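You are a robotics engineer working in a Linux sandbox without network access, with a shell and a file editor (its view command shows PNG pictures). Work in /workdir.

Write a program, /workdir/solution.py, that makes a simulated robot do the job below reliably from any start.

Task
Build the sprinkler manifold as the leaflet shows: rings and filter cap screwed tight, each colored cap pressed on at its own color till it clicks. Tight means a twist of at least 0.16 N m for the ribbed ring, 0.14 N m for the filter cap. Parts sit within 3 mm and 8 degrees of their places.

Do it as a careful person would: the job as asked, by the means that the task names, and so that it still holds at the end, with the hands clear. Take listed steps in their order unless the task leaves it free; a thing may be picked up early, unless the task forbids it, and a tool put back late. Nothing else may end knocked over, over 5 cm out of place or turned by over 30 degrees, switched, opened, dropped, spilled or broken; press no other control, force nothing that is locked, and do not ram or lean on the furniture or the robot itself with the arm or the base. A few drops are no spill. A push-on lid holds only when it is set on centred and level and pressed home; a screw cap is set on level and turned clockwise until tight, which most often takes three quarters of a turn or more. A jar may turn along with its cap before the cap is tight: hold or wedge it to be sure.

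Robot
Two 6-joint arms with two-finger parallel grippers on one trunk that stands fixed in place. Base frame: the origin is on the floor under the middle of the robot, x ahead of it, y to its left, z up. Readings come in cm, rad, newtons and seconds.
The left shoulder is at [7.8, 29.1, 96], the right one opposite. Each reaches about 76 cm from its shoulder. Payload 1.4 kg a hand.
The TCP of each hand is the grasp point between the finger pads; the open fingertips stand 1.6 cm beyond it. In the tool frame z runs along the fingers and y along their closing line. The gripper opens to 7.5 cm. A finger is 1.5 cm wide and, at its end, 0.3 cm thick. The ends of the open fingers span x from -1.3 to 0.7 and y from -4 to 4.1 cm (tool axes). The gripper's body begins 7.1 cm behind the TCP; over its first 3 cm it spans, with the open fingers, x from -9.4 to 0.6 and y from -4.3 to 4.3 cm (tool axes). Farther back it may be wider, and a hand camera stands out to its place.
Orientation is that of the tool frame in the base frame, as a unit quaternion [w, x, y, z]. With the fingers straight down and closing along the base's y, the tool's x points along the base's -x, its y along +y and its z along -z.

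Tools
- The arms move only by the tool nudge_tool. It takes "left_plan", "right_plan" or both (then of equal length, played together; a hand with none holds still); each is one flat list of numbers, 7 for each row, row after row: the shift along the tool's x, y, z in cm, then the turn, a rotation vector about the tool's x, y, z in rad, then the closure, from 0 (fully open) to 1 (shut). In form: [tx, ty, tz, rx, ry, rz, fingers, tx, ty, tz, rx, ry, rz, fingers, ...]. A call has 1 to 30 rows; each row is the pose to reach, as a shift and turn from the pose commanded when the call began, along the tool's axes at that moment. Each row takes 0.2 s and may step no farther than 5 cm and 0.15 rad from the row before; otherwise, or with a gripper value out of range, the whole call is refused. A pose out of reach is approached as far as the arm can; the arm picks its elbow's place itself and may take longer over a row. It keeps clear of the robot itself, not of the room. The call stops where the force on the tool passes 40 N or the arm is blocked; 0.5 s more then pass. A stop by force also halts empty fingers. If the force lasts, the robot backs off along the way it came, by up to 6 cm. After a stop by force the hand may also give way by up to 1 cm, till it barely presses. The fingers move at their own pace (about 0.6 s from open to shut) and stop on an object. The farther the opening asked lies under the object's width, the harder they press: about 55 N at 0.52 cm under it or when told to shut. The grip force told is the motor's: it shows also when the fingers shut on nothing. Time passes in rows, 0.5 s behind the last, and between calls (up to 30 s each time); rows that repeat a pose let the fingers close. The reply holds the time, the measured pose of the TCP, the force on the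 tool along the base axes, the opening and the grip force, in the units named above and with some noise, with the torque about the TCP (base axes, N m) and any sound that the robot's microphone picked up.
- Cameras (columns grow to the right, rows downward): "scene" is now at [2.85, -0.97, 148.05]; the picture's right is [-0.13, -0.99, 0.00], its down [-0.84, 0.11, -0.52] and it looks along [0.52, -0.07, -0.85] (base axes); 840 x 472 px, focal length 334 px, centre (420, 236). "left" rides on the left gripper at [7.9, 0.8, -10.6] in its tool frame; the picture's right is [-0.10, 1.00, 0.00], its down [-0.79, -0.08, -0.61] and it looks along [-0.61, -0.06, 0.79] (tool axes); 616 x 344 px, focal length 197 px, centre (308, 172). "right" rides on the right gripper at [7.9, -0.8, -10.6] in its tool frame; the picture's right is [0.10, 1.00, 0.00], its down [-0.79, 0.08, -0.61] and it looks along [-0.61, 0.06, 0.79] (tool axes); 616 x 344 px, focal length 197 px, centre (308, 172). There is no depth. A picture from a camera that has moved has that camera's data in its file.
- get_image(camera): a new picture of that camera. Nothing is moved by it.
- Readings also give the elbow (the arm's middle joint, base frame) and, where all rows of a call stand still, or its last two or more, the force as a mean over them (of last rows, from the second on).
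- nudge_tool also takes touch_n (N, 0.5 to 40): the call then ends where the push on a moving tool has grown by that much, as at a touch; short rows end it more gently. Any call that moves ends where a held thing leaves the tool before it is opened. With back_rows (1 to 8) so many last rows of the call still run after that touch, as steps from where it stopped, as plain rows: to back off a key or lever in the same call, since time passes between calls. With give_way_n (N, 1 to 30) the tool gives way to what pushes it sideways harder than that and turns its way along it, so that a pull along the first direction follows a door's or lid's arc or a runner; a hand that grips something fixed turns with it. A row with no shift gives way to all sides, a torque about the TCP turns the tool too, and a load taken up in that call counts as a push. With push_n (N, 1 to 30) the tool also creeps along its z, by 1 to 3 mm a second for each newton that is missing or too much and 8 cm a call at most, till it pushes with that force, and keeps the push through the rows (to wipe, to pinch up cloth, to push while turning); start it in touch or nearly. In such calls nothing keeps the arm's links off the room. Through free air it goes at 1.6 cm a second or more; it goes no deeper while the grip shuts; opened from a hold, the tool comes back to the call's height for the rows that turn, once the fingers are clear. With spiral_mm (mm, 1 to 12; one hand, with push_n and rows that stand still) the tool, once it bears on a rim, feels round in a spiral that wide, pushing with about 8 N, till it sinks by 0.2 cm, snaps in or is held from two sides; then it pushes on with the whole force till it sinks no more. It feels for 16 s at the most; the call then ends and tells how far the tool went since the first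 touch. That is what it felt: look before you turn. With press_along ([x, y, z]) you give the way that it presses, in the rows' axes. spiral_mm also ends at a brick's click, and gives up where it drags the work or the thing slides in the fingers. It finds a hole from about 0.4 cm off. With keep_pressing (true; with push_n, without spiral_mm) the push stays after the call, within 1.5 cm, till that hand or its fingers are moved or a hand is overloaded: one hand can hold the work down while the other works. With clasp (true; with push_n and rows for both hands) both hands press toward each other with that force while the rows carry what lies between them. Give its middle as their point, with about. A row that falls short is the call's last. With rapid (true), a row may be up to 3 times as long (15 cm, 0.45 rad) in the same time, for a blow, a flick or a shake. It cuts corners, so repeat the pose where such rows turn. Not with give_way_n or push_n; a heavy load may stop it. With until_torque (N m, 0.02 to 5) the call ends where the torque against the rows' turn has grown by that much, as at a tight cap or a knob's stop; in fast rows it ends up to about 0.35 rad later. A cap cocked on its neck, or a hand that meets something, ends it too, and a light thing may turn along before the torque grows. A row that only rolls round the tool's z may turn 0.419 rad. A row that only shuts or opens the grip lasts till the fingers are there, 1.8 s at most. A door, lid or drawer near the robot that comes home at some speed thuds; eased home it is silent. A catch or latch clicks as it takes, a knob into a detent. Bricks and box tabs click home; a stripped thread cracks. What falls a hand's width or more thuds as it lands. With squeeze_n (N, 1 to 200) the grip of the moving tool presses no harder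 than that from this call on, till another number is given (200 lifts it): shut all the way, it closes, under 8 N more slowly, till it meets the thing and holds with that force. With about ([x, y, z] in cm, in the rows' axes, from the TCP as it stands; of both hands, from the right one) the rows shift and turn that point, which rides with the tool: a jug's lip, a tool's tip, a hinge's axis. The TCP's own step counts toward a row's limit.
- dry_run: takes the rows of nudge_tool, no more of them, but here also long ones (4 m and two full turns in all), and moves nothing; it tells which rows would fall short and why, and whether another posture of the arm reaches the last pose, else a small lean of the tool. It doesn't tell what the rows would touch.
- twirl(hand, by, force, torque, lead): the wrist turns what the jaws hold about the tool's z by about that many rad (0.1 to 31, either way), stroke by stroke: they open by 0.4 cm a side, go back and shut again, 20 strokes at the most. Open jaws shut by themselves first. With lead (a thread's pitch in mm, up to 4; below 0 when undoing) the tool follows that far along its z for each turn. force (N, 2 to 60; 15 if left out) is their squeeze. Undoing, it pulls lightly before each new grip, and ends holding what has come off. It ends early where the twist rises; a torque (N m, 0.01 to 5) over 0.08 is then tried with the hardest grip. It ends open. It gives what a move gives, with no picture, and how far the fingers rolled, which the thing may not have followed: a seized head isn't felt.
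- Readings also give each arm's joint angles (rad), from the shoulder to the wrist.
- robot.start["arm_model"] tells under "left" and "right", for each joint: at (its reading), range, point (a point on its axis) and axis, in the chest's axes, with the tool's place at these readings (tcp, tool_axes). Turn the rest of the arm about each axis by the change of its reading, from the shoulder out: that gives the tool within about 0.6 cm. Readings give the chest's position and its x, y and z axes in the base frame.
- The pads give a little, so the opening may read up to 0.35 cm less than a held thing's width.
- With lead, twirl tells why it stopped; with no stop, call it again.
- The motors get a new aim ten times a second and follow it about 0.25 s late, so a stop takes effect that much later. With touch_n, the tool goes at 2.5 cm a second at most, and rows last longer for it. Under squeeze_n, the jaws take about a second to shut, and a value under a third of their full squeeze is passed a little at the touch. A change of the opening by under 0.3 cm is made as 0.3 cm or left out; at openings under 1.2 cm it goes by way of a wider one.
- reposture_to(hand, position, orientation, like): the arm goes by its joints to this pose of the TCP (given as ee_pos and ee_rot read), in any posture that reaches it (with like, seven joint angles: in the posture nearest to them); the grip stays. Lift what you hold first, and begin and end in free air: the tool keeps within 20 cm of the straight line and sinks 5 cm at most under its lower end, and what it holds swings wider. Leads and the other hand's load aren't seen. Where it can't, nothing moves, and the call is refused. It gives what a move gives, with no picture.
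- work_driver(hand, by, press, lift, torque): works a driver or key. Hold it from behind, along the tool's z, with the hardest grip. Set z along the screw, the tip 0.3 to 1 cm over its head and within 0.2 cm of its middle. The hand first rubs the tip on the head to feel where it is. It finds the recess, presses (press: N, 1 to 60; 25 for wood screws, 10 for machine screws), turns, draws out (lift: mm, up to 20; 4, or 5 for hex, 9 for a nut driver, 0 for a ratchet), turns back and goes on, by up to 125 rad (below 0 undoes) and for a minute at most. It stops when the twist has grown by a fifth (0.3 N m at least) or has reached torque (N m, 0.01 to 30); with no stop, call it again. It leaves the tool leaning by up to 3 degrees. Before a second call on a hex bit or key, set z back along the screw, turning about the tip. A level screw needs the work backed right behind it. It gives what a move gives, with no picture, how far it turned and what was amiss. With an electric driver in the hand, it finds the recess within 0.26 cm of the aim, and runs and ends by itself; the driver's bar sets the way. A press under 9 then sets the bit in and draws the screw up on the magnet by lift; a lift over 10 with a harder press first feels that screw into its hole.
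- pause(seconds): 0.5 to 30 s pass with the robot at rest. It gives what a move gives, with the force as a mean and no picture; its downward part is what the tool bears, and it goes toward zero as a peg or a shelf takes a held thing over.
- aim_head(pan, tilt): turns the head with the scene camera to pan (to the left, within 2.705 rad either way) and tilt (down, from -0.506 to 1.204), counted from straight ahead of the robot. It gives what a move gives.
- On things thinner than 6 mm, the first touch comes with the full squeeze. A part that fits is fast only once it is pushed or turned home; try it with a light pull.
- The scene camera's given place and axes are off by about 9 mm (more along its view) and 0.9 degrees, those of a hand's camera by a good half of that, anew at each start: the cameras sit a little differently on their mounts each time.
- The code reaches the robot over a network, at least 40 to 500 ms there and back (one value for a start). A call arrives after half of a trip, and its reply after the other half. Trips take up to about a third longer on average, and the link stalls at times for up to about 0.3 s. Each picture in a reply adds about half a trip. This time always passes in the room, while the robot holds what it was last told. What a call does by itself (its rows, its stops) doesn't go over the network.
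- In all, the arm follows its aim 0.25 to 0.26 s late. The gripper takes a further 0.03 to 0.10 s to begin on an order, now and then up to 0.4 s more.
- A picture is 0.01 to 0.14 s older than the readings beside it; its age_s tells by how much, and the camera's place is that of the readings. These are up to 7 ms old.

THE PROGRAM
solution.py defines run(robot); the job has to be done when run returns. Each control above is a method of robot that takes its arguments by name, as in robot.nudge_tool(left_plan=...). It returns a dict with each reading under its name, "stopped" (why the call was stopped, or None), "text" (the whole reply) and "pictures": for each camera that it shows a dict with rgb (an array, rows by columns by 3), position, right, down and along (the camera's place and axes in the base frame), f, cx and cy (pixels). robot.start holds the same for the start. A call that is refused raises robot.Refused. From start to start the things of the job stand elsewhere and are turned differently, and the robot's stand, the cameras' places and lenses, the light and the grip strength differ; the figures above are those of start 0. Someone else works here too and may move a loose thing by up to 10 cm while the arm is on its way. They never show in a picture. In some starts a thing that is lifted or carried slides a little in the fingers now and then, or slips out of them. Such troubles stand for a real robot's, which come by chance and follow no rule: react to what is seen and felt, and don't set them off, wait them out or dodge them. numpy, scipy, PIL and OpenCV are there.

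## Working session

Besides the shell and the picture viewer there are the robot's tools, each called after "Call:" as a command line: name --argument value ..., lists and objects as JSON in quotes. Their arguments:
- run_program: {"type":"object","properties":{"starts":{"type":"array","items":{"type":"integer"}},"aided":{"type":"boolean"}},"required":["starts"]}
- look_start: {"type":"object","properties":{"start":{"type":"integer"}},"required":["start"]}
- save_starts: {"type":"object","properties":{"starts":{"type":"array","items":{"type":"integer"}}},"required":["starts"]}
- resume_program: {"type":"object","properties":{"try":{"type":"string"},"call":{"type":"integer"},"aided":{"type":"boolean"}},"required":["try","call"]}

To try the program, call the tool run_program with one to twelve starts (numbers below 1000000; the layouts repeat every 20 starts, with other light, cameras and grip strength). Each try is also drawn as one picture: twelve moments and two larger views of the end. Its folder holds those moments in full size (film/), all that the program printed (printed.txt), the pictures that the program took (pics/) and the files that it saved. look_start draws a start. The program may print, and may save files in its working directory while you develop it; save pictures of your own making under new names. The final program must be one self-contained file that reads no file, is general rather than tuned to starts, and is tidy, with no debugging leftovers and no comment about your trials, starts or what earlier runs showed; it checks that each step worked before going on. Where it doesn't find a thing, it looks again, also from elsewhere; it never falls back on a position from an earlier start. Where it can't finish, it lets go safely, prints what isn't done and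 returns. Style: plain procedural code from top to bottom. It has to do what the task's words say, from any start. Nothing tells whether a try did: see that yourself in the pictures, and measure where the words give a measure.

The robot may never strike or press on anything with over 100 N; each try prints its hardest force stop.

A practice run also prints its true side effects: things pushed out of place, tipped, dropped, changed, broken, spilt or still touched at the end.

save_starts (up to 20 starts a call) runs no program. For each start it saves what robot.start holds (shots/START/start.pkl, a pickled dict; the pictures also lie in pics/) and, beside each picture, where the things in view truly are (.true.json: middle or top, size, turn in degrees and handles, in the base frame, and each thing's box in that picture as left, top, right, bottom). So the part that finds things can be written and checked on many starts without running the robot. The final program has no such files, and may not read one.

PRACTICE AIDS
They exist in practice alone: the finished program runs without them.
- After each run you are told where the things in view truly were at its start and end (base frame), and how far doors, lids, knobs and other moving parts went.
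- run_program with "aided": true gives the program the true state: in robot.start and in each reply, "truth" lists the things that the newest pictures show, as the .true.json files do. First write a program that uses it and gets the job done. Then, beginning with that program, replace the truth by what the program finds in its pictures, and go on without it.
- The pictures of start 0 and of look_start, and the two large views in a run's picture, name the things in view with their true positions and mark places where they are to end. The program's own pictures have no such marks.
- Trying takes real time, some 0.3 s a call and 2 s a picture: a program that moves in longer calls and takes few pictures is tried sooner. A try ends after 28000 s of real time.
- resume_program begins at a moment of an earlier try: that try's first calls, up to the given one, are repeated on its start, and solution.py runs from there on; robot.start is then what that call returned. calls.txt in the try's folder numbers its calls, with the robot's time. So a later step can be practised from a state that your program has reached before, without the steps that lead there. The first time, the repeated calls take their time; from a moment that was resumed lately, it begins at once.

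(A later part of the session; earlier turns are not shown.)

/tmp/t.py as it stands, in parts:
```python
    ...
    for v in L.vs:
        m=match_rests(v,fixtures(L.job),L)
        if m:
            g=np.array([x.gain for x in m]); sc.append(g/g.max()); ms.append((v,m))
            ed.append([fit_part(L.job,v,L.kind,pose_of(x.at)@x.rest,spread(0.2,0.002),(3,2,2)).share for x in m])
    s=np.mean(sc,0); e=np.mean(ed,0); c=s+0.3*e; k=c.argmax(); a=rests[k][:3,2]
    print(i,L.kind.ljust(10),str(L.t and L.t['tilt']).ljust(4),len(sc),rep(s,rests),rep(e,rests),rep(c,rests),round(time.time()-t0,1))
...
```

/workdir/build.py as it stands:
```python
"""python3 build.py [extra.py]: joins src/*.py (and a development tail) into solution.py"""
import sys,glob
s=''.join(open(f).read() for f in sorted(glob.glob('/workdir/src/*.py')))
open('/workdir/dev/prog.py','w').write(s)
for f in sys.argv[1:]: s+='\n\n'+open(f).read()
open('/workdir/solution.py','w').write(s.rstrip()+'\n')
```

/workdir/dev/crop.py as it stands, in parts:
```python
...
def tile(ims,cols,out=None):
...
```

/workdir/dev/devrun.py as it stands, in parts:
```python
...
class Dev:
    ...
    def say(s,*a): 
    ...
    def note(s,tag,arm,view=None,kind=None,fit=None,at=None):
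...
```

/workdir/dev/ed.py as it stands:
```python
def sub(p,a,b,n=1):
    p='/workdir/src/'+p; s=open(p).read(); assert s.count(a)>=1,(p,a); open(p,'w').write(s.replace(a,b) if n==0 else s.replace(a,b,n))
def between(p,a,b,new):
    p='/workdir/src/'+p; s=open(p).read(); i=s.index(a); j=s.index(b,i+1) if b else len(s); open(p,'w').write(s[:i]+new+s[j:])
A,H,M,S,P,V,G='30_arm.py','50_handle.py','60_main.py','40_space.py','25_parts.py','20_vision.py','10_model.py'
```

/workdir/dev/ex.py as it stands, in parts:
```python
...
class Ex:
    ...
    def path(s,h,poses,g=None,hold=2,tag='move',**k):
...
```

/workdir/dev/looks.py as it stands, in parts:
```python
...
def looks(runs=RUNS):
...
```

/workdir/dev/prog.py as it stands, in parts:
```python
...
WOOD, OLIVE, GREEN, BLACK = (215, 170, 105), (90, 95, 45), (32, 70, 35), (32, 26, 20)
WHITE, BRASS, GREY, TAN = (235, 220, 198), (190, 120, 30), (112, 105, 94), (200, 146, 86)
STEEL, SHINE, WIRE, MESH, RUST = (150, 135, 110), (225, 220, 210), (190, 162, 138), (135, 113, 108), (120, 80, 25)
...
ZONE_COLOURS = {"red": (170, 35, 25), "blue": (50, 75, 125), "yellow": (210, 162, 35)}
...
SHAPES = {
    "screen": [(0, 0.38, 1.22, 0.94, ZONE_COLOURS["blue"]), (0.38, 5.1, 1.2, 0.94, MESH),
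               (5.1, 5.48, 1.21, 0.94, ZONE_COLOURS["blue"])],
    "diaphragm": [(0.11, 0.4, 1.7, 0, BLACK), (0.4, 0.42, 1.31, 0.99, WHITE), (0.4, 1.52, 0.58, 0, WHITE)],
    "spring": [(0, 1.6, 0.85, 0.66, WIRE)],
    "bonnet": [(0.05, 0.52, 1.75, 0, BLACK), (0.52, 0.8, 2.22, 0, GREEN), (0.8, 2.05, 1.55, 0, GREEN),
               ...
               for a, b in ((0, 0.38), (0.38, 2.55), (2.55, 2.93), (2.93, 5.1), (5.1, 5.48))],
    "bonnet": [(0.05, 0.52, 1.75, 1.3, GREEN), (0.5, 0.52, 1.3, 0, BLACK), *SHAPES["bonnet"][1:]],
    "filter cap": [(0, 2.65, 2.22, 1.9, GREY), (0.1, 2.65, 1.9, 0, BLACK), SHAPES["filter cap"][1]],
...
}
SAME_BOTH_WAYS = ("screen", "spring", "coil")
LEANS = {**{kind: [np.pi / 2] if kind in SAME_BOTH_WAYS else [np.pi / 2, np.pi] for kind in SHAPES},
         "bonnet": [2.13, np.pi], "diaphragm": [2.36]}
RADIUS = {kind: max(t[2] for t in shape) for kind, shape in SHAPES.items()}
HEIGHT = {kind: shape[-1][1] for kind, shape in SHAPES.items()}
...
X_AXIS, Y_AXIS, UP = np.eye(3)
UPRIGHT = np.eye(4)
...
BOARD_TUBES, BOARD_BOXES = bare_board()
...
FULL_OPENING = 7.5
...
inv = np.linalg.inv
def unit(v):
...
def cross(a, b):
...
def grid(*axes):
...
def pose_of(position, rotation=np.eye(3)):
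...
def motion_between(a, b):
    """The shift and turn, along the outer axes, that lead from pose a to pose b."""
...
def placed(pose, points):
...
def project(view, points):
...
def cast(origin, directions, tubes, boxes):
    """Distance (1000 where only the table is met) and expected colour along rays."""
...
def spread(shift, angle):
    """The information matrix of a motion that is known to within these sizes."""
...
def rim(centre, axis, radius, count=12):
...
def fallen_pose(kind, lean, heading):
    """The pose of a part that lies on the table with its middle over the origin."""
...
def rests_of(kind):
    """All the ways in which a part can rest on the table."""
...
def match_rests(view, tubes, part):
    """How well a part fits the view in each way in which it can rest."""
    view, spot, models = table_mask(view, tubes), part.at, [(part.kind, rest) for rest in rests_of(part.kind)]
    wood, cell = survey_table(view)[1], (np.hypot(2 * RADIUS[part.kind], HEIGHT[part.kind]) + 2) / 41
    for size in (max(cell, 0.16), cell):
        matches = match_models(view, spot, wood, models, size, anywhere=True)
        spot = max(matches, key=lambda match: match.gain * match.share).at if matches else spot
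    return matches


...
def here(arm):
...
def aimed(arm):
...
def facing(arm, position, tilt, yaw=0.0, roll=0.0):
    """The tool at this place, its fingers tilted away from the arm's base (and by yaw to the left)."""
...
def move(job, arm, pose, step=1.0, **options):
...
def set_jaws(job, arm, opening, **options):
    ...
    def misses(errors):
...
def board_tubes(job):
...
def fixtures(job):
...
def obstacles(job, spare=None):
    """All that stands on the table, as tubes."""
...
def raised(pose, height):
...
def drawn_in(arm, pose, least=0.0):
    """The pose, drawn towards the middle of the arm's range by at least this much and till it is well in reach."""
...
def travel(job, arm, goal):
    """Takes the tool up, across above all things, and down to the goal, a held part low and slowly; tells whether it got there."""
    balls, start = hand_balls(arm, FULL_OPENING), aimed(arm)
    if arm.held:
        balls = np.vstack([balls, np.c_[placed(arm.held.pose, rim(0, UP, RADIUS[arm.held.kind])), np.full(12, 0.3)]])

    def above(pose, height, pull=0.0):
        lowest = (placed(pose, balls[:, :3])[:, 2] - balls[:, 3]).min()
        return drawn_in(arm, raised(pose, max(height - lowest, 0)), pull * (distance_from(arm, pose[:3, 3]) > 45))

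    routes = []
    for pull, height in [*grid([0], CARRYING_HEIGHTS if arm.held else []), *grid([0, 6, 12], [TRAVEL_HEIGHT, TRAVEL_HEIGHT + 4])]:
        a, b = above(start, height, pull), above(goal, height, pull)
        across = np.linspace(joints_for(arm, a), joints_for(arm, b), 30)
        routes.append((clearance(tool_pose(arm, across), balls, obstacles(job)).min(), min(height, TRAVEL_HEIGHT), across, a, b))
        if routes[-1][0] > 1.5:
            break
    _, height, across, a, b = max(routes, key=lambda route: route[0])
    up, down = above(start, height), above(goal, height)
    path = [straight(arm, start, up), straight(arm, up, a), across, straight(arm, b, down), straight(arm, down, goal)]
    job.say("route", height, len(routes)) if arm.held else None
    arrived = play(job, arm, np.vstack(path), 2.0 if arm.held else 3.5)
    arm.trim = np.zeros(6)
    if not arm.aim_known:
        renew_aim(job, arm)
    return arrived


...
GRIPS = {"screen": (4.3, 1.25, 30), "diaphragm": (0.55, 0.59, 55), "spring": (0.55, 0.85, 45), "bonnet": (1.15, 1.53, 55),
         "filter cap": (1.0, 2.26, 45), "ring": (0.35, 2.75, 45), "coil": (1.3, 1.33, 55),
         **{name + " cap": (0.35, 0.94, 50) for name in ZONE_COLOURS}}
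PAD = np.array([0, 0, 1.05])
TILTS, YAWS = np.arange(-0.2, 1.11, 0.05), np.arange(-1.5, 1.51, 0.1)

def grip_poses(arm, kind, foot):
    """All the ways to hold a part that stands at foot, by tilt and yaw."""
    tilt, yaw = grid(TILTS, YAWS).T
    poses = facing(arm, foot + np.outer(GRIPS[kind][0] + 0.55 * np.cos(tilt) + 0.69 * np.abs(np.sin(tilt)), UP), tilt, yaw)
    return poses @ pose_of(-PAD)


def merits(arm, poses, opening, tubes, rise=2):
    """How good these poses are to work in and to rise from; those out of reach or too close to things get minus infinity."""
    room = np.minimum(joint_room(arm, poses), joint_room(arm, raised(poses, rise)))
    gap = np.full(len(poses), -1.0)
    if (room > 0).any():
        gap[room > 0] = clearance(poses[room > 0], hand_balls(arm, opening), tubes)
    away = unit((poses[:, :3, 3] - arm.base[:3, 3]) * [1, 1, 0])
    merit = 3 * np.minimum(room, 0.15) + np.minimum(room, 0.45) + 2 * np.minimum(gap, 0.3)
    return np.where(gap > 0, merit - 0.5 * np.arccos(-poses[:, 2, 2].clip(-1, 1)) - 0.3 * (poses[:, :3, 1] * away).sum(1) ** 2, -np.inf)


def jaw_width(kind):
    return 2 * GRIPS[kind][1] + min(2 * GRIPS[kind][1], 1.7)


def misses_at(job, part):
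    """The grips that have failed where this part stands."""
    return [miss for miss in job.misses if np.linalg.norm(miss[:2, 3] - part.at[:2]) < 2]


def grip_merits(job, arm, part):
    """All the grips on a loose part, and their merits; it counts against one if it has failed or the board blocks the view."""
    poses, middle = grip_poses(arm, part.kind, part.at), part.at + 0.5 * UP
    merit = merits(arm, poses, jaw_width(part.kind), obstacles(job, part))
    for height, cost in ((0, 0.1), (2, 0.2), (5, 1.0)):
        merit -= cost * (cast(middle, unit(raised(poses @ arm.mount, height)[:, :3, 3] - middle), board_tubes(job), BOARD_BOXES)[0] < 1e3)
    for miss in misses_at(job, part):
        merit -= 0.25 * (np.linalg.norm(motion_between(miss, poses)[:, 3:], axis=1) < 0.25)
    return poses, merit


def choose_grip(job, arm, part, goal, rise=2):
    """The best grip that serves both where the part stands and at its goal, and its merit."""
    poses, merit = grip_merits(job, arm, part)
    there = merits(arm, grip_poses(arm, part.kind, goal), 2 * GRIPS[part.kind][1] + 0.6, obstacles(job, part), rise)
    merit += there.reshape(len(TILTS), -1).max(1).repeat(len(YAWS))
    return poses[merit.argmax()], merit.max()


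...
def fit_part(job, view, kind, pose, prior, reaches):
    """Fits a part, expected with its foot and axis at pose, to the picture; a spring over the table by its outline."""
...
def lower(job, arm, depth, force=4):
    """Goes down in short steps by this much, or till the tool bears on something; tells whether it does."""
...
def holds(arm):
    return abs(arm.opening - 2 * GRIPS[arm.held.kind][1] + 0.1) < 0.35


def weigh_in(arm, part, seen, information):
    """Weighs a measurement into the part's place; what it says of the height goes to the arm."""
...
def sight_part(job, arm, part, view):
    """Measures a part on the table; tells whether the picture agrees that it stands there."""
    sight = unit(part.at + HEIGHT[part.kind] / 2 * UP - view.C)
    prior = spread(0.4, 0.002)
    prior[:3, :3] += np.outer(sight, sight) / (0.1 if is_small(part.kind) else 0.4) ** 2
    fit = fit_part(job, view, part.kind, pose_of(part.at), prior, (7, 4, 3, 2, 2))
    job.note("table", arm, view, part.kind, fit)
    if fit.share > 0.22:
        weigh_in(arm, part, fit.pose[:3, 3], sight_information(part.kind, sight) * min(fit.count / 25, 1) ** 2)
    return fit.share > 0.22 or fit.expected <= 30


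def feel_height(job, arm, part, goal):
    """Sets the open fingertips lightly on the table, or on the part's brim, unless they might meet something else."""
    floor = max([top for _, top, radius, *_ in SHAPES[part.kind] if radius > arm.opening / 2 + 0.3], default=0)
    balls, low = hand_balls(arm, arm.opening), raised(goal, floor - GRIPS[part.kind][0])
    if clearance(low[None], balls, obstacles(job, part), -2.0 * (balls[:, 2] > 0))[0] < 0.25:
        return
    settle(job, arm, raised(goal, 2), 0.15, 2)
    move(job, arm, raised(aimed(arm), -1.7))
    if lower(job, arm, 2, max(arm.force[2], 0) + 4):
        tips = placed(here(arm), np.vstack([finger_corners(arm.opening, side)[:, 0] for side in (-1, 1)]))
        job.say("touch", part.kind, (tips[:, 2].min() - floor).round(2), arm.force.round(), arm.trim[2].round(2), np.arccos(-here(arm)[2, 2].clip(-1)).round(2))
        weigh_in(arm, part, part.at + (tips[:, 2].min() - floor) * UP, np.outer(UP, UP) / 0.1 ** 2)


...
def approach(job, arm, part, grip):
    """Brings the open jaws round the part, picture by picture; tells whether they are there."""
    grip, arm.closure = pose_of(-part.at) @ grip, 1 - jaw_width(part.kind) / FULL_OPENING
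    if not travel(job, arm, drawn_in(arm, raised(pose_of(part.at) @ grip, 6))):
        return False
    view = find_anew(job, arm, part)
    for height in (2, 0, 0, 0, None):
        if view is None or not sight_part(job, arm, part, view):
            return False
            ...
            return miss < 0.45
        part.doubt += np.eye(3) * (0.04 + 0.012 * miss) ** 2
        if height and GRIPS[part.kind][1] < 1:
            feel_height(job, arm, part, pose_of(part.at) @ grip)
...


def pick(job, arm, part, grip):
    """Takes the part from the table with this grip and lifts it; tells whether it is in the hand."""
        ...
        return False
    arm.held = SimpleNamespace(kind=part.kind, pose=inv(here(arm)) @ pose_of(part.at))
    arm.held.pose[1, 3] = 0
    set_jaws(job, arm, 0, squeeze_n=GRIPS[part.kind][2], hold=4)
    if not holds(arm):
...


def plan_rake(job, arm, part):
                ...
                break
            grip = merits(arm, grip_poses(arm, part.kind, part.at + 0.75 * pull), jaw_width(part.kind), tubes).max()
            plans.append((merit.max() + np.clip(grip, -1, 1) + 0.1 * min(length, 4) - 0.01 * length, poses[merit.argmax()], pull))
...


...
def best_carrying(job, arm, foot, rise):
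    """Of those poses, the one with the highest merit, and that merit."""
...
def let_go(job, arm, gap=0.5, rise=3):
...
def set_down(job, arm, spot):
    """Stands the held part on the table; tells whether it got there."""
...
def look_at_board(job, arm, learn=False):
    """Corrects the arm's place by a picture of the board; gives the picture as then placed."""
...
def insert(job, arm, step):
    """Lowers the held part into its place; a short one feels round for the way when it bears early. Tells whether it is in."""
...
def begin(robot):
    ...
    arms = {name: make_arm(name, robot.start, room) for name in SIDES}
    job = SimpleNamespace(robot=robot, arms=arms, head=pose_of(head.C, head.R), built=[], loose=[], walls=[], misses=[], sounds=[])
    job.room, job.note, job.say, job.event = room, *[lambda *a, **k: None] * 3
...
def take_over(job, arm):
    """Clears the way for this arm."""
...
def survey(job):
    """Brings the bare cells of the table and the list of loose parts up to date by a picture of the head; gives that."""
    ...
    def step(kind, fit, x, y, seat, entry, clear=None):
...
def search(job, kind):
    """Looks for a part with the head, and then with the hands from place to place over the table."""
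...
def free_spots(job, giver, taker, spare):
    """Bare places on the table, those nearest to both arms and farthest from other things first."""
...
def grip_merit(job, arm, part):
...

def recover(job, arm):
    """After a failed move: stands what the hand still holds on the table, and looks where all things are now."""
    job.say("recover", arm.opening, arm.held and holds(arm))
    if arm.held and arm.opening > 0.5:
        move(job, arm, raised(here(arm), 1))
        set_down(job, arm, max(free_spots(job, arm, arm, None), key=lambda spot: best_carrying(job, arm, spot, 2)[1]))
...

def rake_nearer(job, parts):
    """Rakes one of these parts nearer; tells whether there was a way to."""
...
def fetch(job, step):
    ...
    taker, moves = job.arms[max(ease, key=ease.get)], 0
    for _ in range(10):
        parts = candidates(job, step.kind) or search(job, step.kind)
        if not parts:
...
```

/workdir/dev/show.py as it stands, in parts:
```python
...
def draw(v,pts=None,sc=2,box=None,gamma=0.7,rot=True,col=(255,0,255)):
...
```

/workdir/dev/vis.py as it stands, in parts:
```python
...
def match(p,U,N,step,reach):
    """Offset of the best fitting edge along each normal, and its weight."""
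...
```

```bash
cd /workdir/dev; python3 - <<'EOF'
from ed import *
between(G,'    "bonnet": [(0.05, 0.52, 1.75, 1.3','SAME_BOTH','''    "bonnet": [(0.04, 0.05, 1.3, 0, (8, 16, 9)), (0.05, 0.52, 1.75, 0, GREEN), *SHAPES["bonnet"][1:]],
    "filter cap": [(-0.01, 0, 1.9, 0, BLACK), *SHAPES["filter cap"]],
    "coil": [(a, b, radius, hole, SHINE if rgb == TAN else rgb) for a, b, radius, hole, rgb in SHAPES["coil"]],
    **{name + " cap": [(-0.01, 0, 0.56, 0, np.multiply(rgb, 0.35) - 2), *SHAPES[name + " cap"]] for name, rgb in ZONE_COLOURS.items()},
}
''')
sub(P,'''key=lambda match: match.gain * match.share).at if matches else spot''','''key=lambda match: match.share - 0.04 * np.sum((match.at - part.at) ** 2)).at if matches else spot''')
EOF
python3 ../build.py
sed -i 's/m=match_rests(v,fixtures(L.job),L)/m=match_rests(v,obstacles(L.job,min(L.job.loose,key=lambda p:np.linalg.norm(p.at-L.at))),L)/; s/ed.append(\[fit_part(L.job,v,L.kind,pose_of(x.at)@x.rest,spread(0.2,0.002),(3,2,2)).share for x in m\])/F=[fit_part(L.job,v,L.kind,pose_of(x.at)@x.rest,spread(0.2,0.002),(3,2,2)) for x in m]; ed.append(np.array([2*f.count-f.expected for f in F])\/max(f.expected+1 for f in F))/; s/c=s+0.3\*e/c=s+0.2*e/' /tmp/t.py; python3 /tmp/t.py | grep -v "coil\|diaph"
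```

```text
0 bonnet     0    3    0/   0 up 0.99 fal 0.91 |    0/   0 up 0.50 fal -0.20 |    0/   0 up 1.10 fal 0.86 | 2.0
1 red cap    0    3    0/   0 up 1.00 fal 0.99 |    0/   0 up 0.41 fal 0.19 |    0/   0 up 1.08 fal 1.00 | 1.3
2 bonnet     0    3    0/   0 up 0.99 fal 0.91 |    0/   0 up 0.49 fal -0.22 |    0/   0 up 1.09 fal 0.85 | 2.0
3 ring       0    3    0/   0 up 0.99 fal 0.99 |    0/   0 up 0.89 fal 0.35 |    0/   0 up 1.17 fal 1.06 | 2.2
4 bonnet     0    3    0/   0 up 0.99 fal 0.90 |    0/   0 up 0.47 fal -0.24 |    0/   0 up 1.08 fal 0.84 | 2.0
5 yellow cap None 3  180/   0 up 0.96 fal 0.99 |  180/   0 up 0.22 fal 0.41 |  180/   0 up 1.00 fal 1.07 | 1.2
7 blue cap   None 3   90/ -75 up 0.98 fal 1.00 |   90/ 105 up 0.09 fal 0.43 |   90/ 105 up 0.99 fal 1.08 | 1.2
9 ring       None 3    0/   0 up 1.00 fal 0.96 |    0/   0 up 0.75 fal 0.23 |    0/   0 up 1.15 fal 1.00 | 2.1
11 filter cap None 3  180/   0 up 0.87 fal 1.00 |  180/   0 up 0.23 fal 0.70 |  180/   0 up 0.92 fal 1.14 | 1.6
12 spring     0    3    0/   0 up 1.00 fal 0.95 |    0/   0 up 0.91 fal 0.19 |    0/   0 up 1.18 fal 0.99 | 0.9
15 ring       0    3    0/   0 up 1.00 fal 0.93 |    0/   0 up 0.79 fal 0.26 |    0/   0 up 1.16 fal 0.98 | 2.0
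16 screen     89   3   90/   0 up 0.74 fal 1.00 |   90/   0 up -0.52 fal 0.01 |   90/   0 up 0.63 fal 1.00 | 1.0
17 spring     90   3   90/  30 up 0.91 fal 0.99 |   90/  45 up 0.27 fal 0.49 |   90/  45 up 0.96 fal 1.09 | 0.9
18 spring     90   3    0/   0 up 1.00 fal 0.95 |   90/ 165 up 0.22 fal 0.72 |   90/ 165 up 1.04 fal 1.09 | 0.9
20 blue cap   None 3    0/   0 up 1.00 fal 0.98 |    0/   0 up 0.42 fal 0.14 |    0/   0 up 1.08 fal 1.01 | 1.2
23 ring       None 3    0/   0 up 1.00 fal 0.96 |    0/   0 up 0.71 fal 0.25 |    0/   0 up 1.14 fal 1.01 | 1.9
24 bonnet     None 3    0/   0 up 0.99 fal 0.91 |    0/   0 up 0.44 fal -0.37 |    0/   0 up 1.08 fal 0.84 | 1.7
26 ring       None 3    0/   0 up 1.00 fal 0.99 |    0/   0 up 0.94 fal 0.37 |    0/   0 up 1.18 fal 1.06 | 1.7
27 bonnet     None 3  180/   0 up 0.86 fal 1.00 |  180/   0 up 0.09 fal 0.24 |  180/   0 up 0.88 fal 1.05 | 1.7
28 screen     None 3   90/ 165 up 0.55 fal 1.00 |   90/   0 up -0.48 fal -0.13 |   90/ 165 up 0.46 fal 0.97 | 1.1
29 ring       None 3    0/   0 up 1.00 fal 0.96 |    0/   0 up 0.44 fal 0.20 |    0/   0 up 1.09 fal 1.00 | 2.0
30 filter cap None 3  180/   0 up 0.84 fal 0.92 |    0/   0 up 0.15 fal 0.11 |  180/   0 up 0.87 fal 0.94 | 1.5
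33 red cap    None 3   90/-150 up 0.96 fal 1.00 |   90/-135 up -0.11 fal -0.01 |   90/-135 up 0.94 fal 0.99 | 1.2
34 bonnet     None 3  122/-105 up 0.76 fal 1.00 |  122/-105 up -0.13 fal 0.07 |  122/-105 up 0.73 fal 1.01 | 1.8
35 spring     None 3    0/   0 up 1.00 fal 0.86 |    0/   0 up 0.73 fal 0.11 |    0/   0 up 1.15 fal 0.83 | 0.9
36 spring     None 3    0/   0 up 1.00 fal 0.86 |    0/   0 up 0.46 fal -0.03 |    0/   0 up 1.09 fal 0.85 | 0.9
```

```bash
cd /workdir/dev; cat > /tmp/u.py <<'EOF'
import sys,time; sys.path.insert(0,'/workdir/dev')
from looks import *
LS=looks(); ims=[]
for i in (7,20,33,5):
  L=LS[i]
  for v in L.vs:
    m=match_rests(v,fixtures(L.job),L); at=max(m,key=lambda x:x.gain).at
    u=project(v,at+UP).astype(int); r=22
    ims.append(draw(v,[(at[None]+UP+1.7*np.array([np.cos(np.radians(105)),np.sin(np.radians(105)),0]),(255,0,255))],105/r,(u[0]-r,u[1]-r,u[0]+r,u[1]+r),gamma=0.6))
tile(ims,6,'/workdir/pics/a.png')
EOF
python3 /tmp/u.py
```

```text
(no output)
```

View /workdir/pics/a.png

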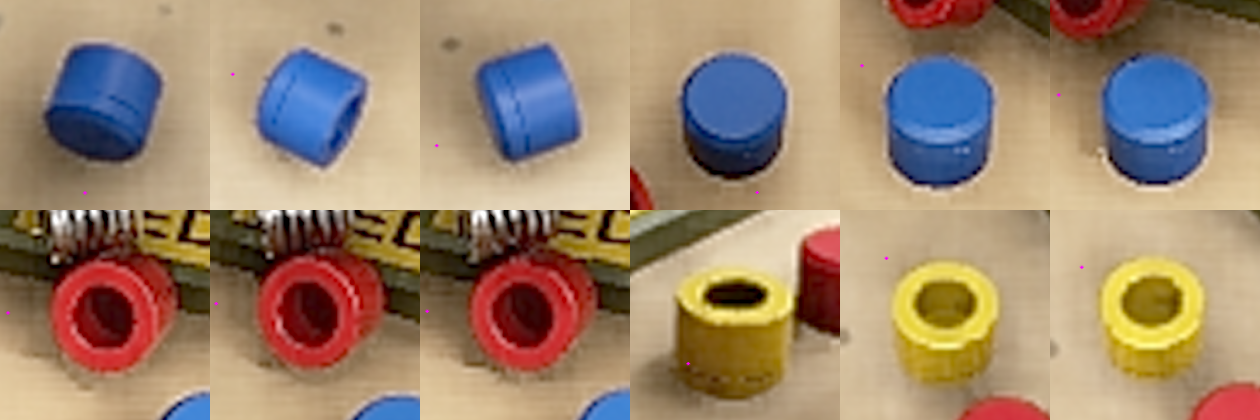

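```bash
cd /workdir/dev; python3 - <<'EOF'
from ed import *
between(H,'def grip_poses(','def merits(','''def stands(part):
    return part.rest[2, 2] > 0.5


def waist_of(kind):
    """The middle of a part's widest pieces, from its foot."""
    return UP * np.mean([piece[:2] for piece in SHAPES[kind] if piece[2] > RADIUS[kind] - 0.05])


def grip_of(part):
    """As in GRIPS, for a part as it rests: a fallen one is taken across its waist."""
    return GRIPS[part.kind] if stands(part) else (max(placed(part.rest, waist_of(part.kind))[2] - 0.5, 0.3), RADIUS[part.kind], 45)


def poses_down_to(arm, point, tilts, yaws):
    """The tool's poses, by tilt and yaw, whose fingertips reach down to this point on either side of it."""
    tilt, yaw = grid(tilts, yaws).T
    return facing(arm, point + np.outer(0.55 * np.cos(tilt) + 0.69 * np.abs(np.sin(tilt)), UP), tilt, yaw) @ pose_of(-PAD)


def grip_poses(arm, kind, foot):
    """All the ways to hold a part that stands at foot."""
    return poses_down_to(arm, foot + GRIPS[kind][0] * UP, TILTS, YAWS)


''')
between(H,'def jaw_width(','def misses_at','''def jaw_width(part):
    return 2 * grip_of(part)[1] + min(2 * grip_of(part)[1], 1.7)


''')
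between(H,'def grip_merits(','def choose_grip','''def merits_at(job, arm, part, poses):
    """The merits of these grips on a loose part; it counts against one if it has failed or the board blocks the view."""
    merit, middle = merits(arm, poses, jaw_width(part), obstacles(job, part)), part.at + 0.5 * UP
    for height, cost in ((0, 0.1), (2, 0.2), (5, 1.0)):
        merit -= cost * (cast(middle, unit(raised(poses @ arm.mount, height)[:, :3, 3] - middle), board_tubes(job), BOARD_BOXES)[0] < 1e3)
    for miss in misses_at(job, part):
        merit -= 0.25 * (np.linalg.norm(motion_between(miss, poses)[:, 3:], axis=1) < 0.25)
    return merit


def grip_merits(job, arm, part):
    poses = grip_poses(arm, part.kind, part.at)
    return poses, merits_at(job, arm, part, poses)


''')
sub(H,"return abs(arm.opening - 2 * GRIPS[arm.held.kind][1] + 0.1) < 0.35","return abs(arm.opening - 2 * arm.held.radius + 0.1) < 0.35")
sub(H,'''    prior = spread(0.4, 0.002)
''','''    prior = spread(0.4, (0.002, 0.002, 0.002 if stands(part) else 0.1))
''')
sub(H,'fit_part(job, view, part.kind, pose_of(part.at), prior, (7, 4, 3, 2, 2))','fit_part(job, view, part.kind, pose_of(part.at) @ part.rest, prior, (7, 4, 3, 2, 2))')
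sub(H,'weigh_in(arm, part, fit.pose[:3, 3], sight_inf','weigh_in(arm, part, part.at + fit.motion[:3], sight_inf')
sub(H,'raised(goal, floor - GRIPS[part.kind][0])','raised(goal, floor - grip_of(part)[0])')
sub(H,'1 - jaw_width(part.kind) / FULL_OPENING','1 - jaw_width(part) / FULL_OPENING')
sub(H,'if height and GRIPS[part.kind][1] < 1:','if height and grip_of(part)[1] < 1:')
sub(H,'''    arm.held = SimpleNamespace(kind=part.kind, pose=inv(here(arm)) @ pose_of(part.at))
    arm.held.pose[1, 3] = 0
    set_jaws(job, arm, 0, squeeze_n=GRIPS[part.kind][2], hold=4)''','''    _, radius, squeeze = grip_of(part)
    arm.held = SimpleNamespace(kind=part.kind, radius=radius, pose=inv(here(arm)) @ pose_of(part.at) @ part.rest)
    arm.held.pose[1, 3] = 0
    set_jaws(job, arm, 0, squeeze_n=squeeze, hold=4)''')
sub(H,'jaw_width(part.kind), tubes).max()','jaw_width(part), tubes).max()')
sub(S,'''        balls = np.vstack([balls, np.c_[placed(arm.held.pose, rim(0, UP, RADIUS[arm.held.kind])), np.full(12, 0.3)]])''',
'''        ends = np.vstack([rim(level * UP, UP, RADIUS[arm.held.kind]) for level in (0, HEIGHT[arm.held.kind])])
        balls = np.vstack([balls, np.c_[placed(arm.held.pose, ends), np.full(len(ends), 0.3)]])''')
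sub(M,'misses=[], sounds=[])','misses=[], sounds=[],\n                          troubled=set())')
between(M,'def recover(','def rake_nearer','''def recover(job, arm, kind):
    """After a failed move with a part: stands what the hand still holds on the table, and looks where all things are now."""
    job.say("recover", arm.opening, arm.held and holds(arm))
    if arm.held and arm.opening > 0.5:
        move(job, arm, raised(here(arm), 1))
        set_down(job, arm, max(free_spots(job, arm, arm, None), key=lambda spot: best_carrying(job, arm, spot, 2)[1]))
    arm.held = None
    job.troubled.add(kind)
    survey(job)


def examine(job, arm, part):
    """Looks at a part from three sides to see whether it stands or how it has fallen."""
    (poses, merit), scores, found, arm.closure = grip_merits(job, arm, part), 0, [], 0.0
    for yaw in (-0.9, 0.9, 0):
        pose = poses[np.argmax(merit - 2 * np.abs(grid(TILTS, YAWS)[:, 1] - yaw))]
        travel(job, arm, drawn_in(arm, raised(pose, 2 * RADIUS[part.kind] + 1)))
        view = look_at_board(job, arm)
        matches = match_rests(view, obstacles(job, part), part)
        if any(match.share > 0.4 for match in matches):
            fits = [fit_part(job, view, part.kind, pose_of(match.at) @ match.rest, spread(0.2, 0.002), (3, 2, 2)) for match in matches]
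            gain, count, expected = np.array([(match.gain, fit.count, fit.expected) for match, fit in zip(matches, fits)]).T
            scores, found = scores + gain / gain.max() + (count - expected / 2) / (expected.max() + 1), found + [matches]
    part.rest = rests_of(part.kind)[np.argmax(scores)]
    job.say("examined", part.kind, len(found), part.rest[:3, 2], np.ravel(scores)[0], np.sort(np.ravel(scores))[-3:])
    if not stands(part):
        part.at = np.median([matches[np.argmax(scores)].at for matches in found], axis=0)


def plan_turning(job, arm, part):
    """The best way to turn a fallen part towards upright: its merit, the grip, and the pose in which to let go."""
    kind, axis, tilts = part.kind, part.rest[:3, 2], np.arange(-0.8, 1.21, 0.05)
    point = part.at + np.r_[placed(part.rest, waist_of(kind))[:2], grip_of(part)[0]]
    away = point - arm.base[:3, 3]
    yaws = YAWS if axis[2] < -0.9 else np.arctan2(cross(away, axis)[2], away[:2] @ axis[:2]) + np.array([0, np.pi])
    grips = poses_down_to(arm, point, tilts, yaws)
    lean = np.arctan2(cross(grips[:, :3, 1], UP) @ axis, axis[2])
    after = np.arccos(np.cos((lean + grid(tilts, yaws)[:, 0])[:, None] - tilts))
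    after = np.minimum(after, np.pi - after) if kind in SAME_BOTH_WAYS else after
    slack = 0.45 * np.arctan2(RADIUS[kind], HEIGHT[kind] / 2)
    cost = np.min([((after - rest) / slack) ** 2 + 1.3 * rest for rest in [0, *LEANS[kind]]], axis=0)
    taking, plans = merits_at(job, arm, part, grips), []
    for spot in free_spots(job, arm, arm, part):
        ends = poses_down_to(arm, spot + max(waist_of(kind)[2] - 0.5, 0.3) * UP, tilts, YAWS[::5])
        leaving = merits(arm, ends, jaw_width(part), obstacles(job, part)).reshape(len(tilts), -1)
        total = taking[:, None] + leaving.max(1) - cost
        i, j = np.unravel_index(total.argmax(), total.shape)
        plans.append((total[i, j], grips[i], ends[j * leaving.shape[1] + leaving[j].argmax()], after[i, j]))
    return max(plans, key=lambda plan: plan[0])


def turn_up(job, part):
    """Turns a fallen part upright, or one step towards it, on a free place."""
    merit, grip, end, after, arm = max(((*plan_turning(job, arm, part), arm) for arm in job.arms.values()), key=lambda plan: plan[0])
    job.say("turn up", part.kind, arm.name, round(merit, 2), np.arcsin(-np.array([grip[2, 0], end[2, 0]])), round(after, 2), end[:3, 3])
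    take_over(job, arm)
    if merit == -np.inf or not pick(job, arm, part, grip):
        job.misses.append(grip)
        return
    if any(arm.opening > 0.5 and travel(job, arm, raised(end, 2.5)) for _ in range(2)):
        move(job, arm, raised(aimed(arm), -1.2))
        lower(job, arm, 2.8, max(arm.force[2], 0) + 4)
        job.note("down", arm)
        job.loose.append(SimpleNamespace(kind=part.kind, rest=UPRIGHT, at=placed(here(arm), PAD) * [1, 1, 0]))
    let_go(job, arm)


def take(job, arm, part, grip):
    """Takes a part, unless it turns out to have fallen and has to be turned first; tells whether it is in the hand."""
    take_over(job, arm)
    job.say("take", part.kind, arm.name, part.at, round(np.arccos(min(1, -grip[2, 2])), 2))
    if part.kind in job.troubled:
        examine(job, arm, part)
    if not stands(part):
        turn_up(job, part)
    elif pick(job, arm, part, grip):
        return True
    else:
        job.misses.append(grip)
    recover(job, arm, part.kind)
    return False


''')
sub(M,'''        recover(job, arm)


def fetch''','''        recover(job, arm, part.kind)


def fetch''')
sub(M,'''        recover(job, arm)
    return False


def run''','''        recover(job, arm, step.kind)
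    return False


def run''')
sub(M,'    for _ in range(10):\n        parts = candidates','    for _ in range(14):\n        parts = candidates')
EOF
python3 ../build.py; python3 lint.py prog.py | grep -v "unused local"; grep -n "jaw_width\|recover(" ../src/*.py | cut -c1-150
cat > /tmp/t.py <<'EOF'
import sys,time; sys.path.insert(0,'/workdir/dev')
from looks import *
LS=looks(); job=LS[0].job; job.say=lambda *a:None
for p in job.loose: p.rest=UPRIGHT
job.loose=[]
for kind,lean in (('spring',1.57),('screen',1.57),('coil',1.57),('red cap',1.57),('red cap',np.pi),('bonnet',2.13),('bonnet',np.pi),('filter cap',1.57),('filter cap',np.pi),('ring',np.pi),('diaphragm',2.36)):
  o=[]; t0=time.time()
  for at,h in (((-16,0),0),((-16,0),1.5),((-16,0),3),((0,-32),0.7),((0,-32),3.9),((15,30),0.5),((15,30),2.2)):
    part=SimpleNamespace(kind=kind,at=np.array([*at,0.]),rest=fallen_pose(kind,lean,h))
    m,g,e,a,arm=max(((*plan_turning(job,arm,part),arm) for arm in job.arms.values()),key=lambda p:p[0])
    o.append(f"{m:.1f}:{np.arcsin(-g[2,0]):.2f}>{np.arcsin(-e[2,0]):.2f}={a:.2f}")
  print(kind,round(lean,1),*o,round((time.time()-t0)/7,1))
EOF
python3 /tmp/t.py
```

```text
unused ['SLATE', 'run']
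long [1108, 1502, 1715]
../src/50_handle.py:47:def jaw_width(part):
../src/50_handle.py:58:    merit, middle = merits(arm, poses, jaw_width(part), obstacles(job, part)), part.at + 0.5 * UP
../src/50_handle.py:226:    grip, arm.closure = pose_of(-part.at) @ grip, 1 - jaw_width(part) / FULL_OPENING
../src/50_handle.py:274:            grip = merits(arm, grip_poses(arm, part.kind, part.at + 0.75 * pull), jaw_width(part), tubes).max()
../src/60_main.py:152:def recover(job, arm, kind):
../src/60_main.py:196:        leaving = merits(arm, ends, jaw_width(part), obstacles(job, part)).reshape(len(tilts), -1)
../src/60_main.py:231:    recover(job, arm, part.kind)
../src/60_main.py:261:        recover(job, arm, part.kind)
../src/60_main.py:329:        recover(job, arm, step.kind)
spring 1.6 0.8:0.00>0.00=1.57 1.9:-0.60>0.90=0.07 0.8:0.00>0.00=1.57 1.7:-0.65>0.90=0.02 1.8:-0.65>0.90=0.02 1.8:0.90>-0.65=0.02 1.8:0.90>-0.65=0.02 0.2
screen 1.6 0.9:0.00>0.00=1.57 2.0:-0.55>1.00=0.02 0.9:0.00>0.00=1.57 1.8:-0.65>0.90=0.02 1.8:-0.65>0.90=0.02 1.7:0.90>-0.65=0.02 1.8:0.90>-0.65=0.02 0.2
coil 1.6 0.9:0.00>0.00=1.57 2.0:-0.70>0.85=0.02 0.9:0.00>0.00=1.57 1.8:-0.70>0.85=0.02 1.9:-0.70>0.85=0.02 1.8:0.95>-0.60=0.02 1.8:0.95>-0.60=0.02 0.2
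red cap 1.6 0.8:0.00>0.00=1.57 1.9:-0.60>0.90=0.07 0.8:0.00>0.00=1.57 0.9:-0.25>0.90=0.42 1.8:-0.65>0.85=0.07 -0.1:0.80>0.75=1.62 1.8:0.90>-0.60=0.07 0.2
red cap 3.1 -0.1:-0.60>0.90=1.64 -0.1:-0.60>0.90=1.64 -0.1:-0.60>0.90=1.64 -0.2:0.85>-0.65=1.64 -0.2:0.85>-0.65=1.64 -0.2:0.90>-0.60=1.64 -0.2:0.90>-0.60=1.64 0.3
bonnet 2.1 0.1:0.00>0.00=2.13 0.7:-0.75>0.90=0.48 0.1:0.00>0.00=2.13 -0.1:0.05>0.00=2.18 0.7:-0.75>0.90=0.48 -0.8:0.80>0.75=2.18 0.5:0.95>-0.65=0.53 0.2
bonnet 3.1 -0.3:0.90>-0.05=2.19 -0.3:0.90>-0.05=2.19 -0.3:0.90>-0.05=2.19 -0.3:0.90>-0.05=2.19 -0.3:0.90>-0.05=2.19 -0.3:0.90>-0.05=2.19 -0.3:0.90>-0.05=2.19 0.3
filter cap 1.6 1.2:-0.15>0.95=0.47 2.0:-0.55>0.90=0.12 0.9:0.00>0.00=1.57 1.0:-0.25>0.95=0.37 1.9:-0.75>0.75=0.07 0.0:0.80>0.75=1.62 1.8:0.90>-0.60=0.07 0.2
filter cap 3.1 -0.1:-0.55>0.90=1.69 -0.1:-0.55>0.90=1.69 -0.1:-0.55>0.90=1.69 -0.1:0.90>-0.60=1.64 -0.1:0.90>-0.60=1.64 -0.1:0.90>-0.60=1.64 -0.1:0.90>-0.60=1.64 0.3
ring 3.1 -0.0:-0.50>0.90=1.74 -0.0:-0.50>0.90=1.74 -0.0:-0.50>0.90=1.74 -0.2:0.85>-0.65=1.64 -0.2:0.85>-0.65=1.64 -0.2:0.90>-0.60=1.64 -0.2:0.90>-0.60=1.64 0.3
diaphragm 2.4 -0.2:0.00>0.00=2.36 -0.4:-0.70>0.90=0.76 -0.2:0.00>0.00=2.36 -0.4:0.00>0.00=2.36 -0.4:-0.70>0.90=0.76 -1.1:0.80>0.75=2.41 -0.4:0.95>-0.65=0.76 0.2
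```

```bash
cd /workdir; cat > exp/right.py <<'EOF'
import sys; sys.path.insert(0,'/workdir/dev')
from devrun import Dev
import os,re,pickle
def run(robot):
    start=int(re.search(r'start(\d+)',os.getcwd()).group(1))
    dev=Dev(robot,globals()); job=dev.start(f'039_start{start}/ck_2'); ok=[]; job.troubled=set()
    for p in job.loose: p.rest=UPRIGHT
    try:
        for it in range(34):
            parts=[p for p in job.loose if p.kind not in('ring','diaphragm') and all(np.linalg.norm(p.at-o)>1.5 for o in ok) and len(misses_at(job,p))<2]
            if not parts: break
            part=parts[0]; arm=max(job.arms.values(),key=lambda a:grip_merit(job,a,part))
            if grip_merit(job,arm,part)<-5: ok.append(part.at); continue
            take_over(job,arm); dev.say('==>',part.kind,part.at); at=part.at.copy(); examine(job,arm,part)
            if stands(part): ok.append(at); continue
            turn_up(job,part); recover(job,arm,part.kind)
    finally: dev.end()
EOF
python3 build.py exp/right.py
```

```text
(no output)
```

Call:
resume_program --try "039_start103" --call 379 --aided true

```text
start 103: the program ran to its end; ended at 1841 s after 582 calls; force stops 0; side effects: none; picture: runs/046_start103/film.png
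truly, at the start (base frame, cm): valve diaphragm middle [37.5, 5.1, 74.8], turned -114.0 degrees; valve spring middle [31.7, 5.0, 74.8], turned -53.0 degrees; valve bonnet middle [33.9, 13.7, 75.3], turned 163.0 degrees; solenoid coil middle [32.3, -45.8, 75.5], turned 41.0 degrees; valve diaphragm middle [32.4, -11.2, 74.8], turned 54.0 degrees; valve spring middle [30.8, -19.1, 74.8], turned -88.0 degrees; valve bonnet middle [55.4, 27.2, 75.3], turned 150.0 degrees; solenoid coil middle [39.9, -52.7, 75.5], turned -86.0 degrees; valve diaphragm middle [74.4, 8.9, 74.8], turned 23.0 degrees; valve spring middle [27.3, -34.2, 74.8], turned 167.0 degrees; valve bonnet middle [53.1, 15.7, 75.3], turned -16.0 degrees; solenoid coil middle [54.4, -48.8, 75.5], turned 50.0 degrees; filter screen middle [60.7, -5.1, 76.8], turned -86.0 degrees; ribbed ring middle [43.6, -43.4, 74.7], turned -26.0 degrees; red zone cap middle [33.7, -29.9, 74.7], turned 52.0 degrees; ribbed ring middle [59.2, -40.1, 74.7], turned 68.0 degrees
truly, at the end (base frame, cm): valve diaphragm middle [37.5, 6.9, 74.8], turned -115.0 degrees; valve spring middle [29.5, 5.6, 74.9], turned -53.0 degrees; valve bonnet middle [34.7, 11.3, 75.3], turned 156.0 degrees; solenoid coil middle [44.8, -51.9, 75.5], turned -168.0 degrees; valve diaphragm middle [32.4, -13.5, 74.8], turned 54.0 degrees; valve spring middle [28.5, -16.1, 74.9], turned -103.0 degrees; valve bonnet middle [56.8, 24.7, 75.3], turned 155.0 degrees; solenoid coil middle [33.0, -58.0, 75.5], turned -41.0 degrees; valve diaphragm middle [74.4, 8.9, 74.8], turned 23.0 degrees; valve spring middle [27.1, -31.8, 74.8], turned 168.0 degrees; valve bonnet middle [49.4, 24.2, 75.3], turned -15.0 degrees; solenoid coil middle [54.2,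 -45.7, 75.5], turned 51.0 degrees; filter screen middle [56.3, -3.2, 76.4], turned -87.0 degrees; ribbed ring middle [43.6, -41.5, 74.7], turned -27.0 degrees; red zone cap middle [33.7, -32.1, 74.7], turned 51.0 degrees; ribbed ring middle [60.4, -38.2, 74.7], turned 67.0 degrees
wall 838 cpu 79 t 1840.7
```

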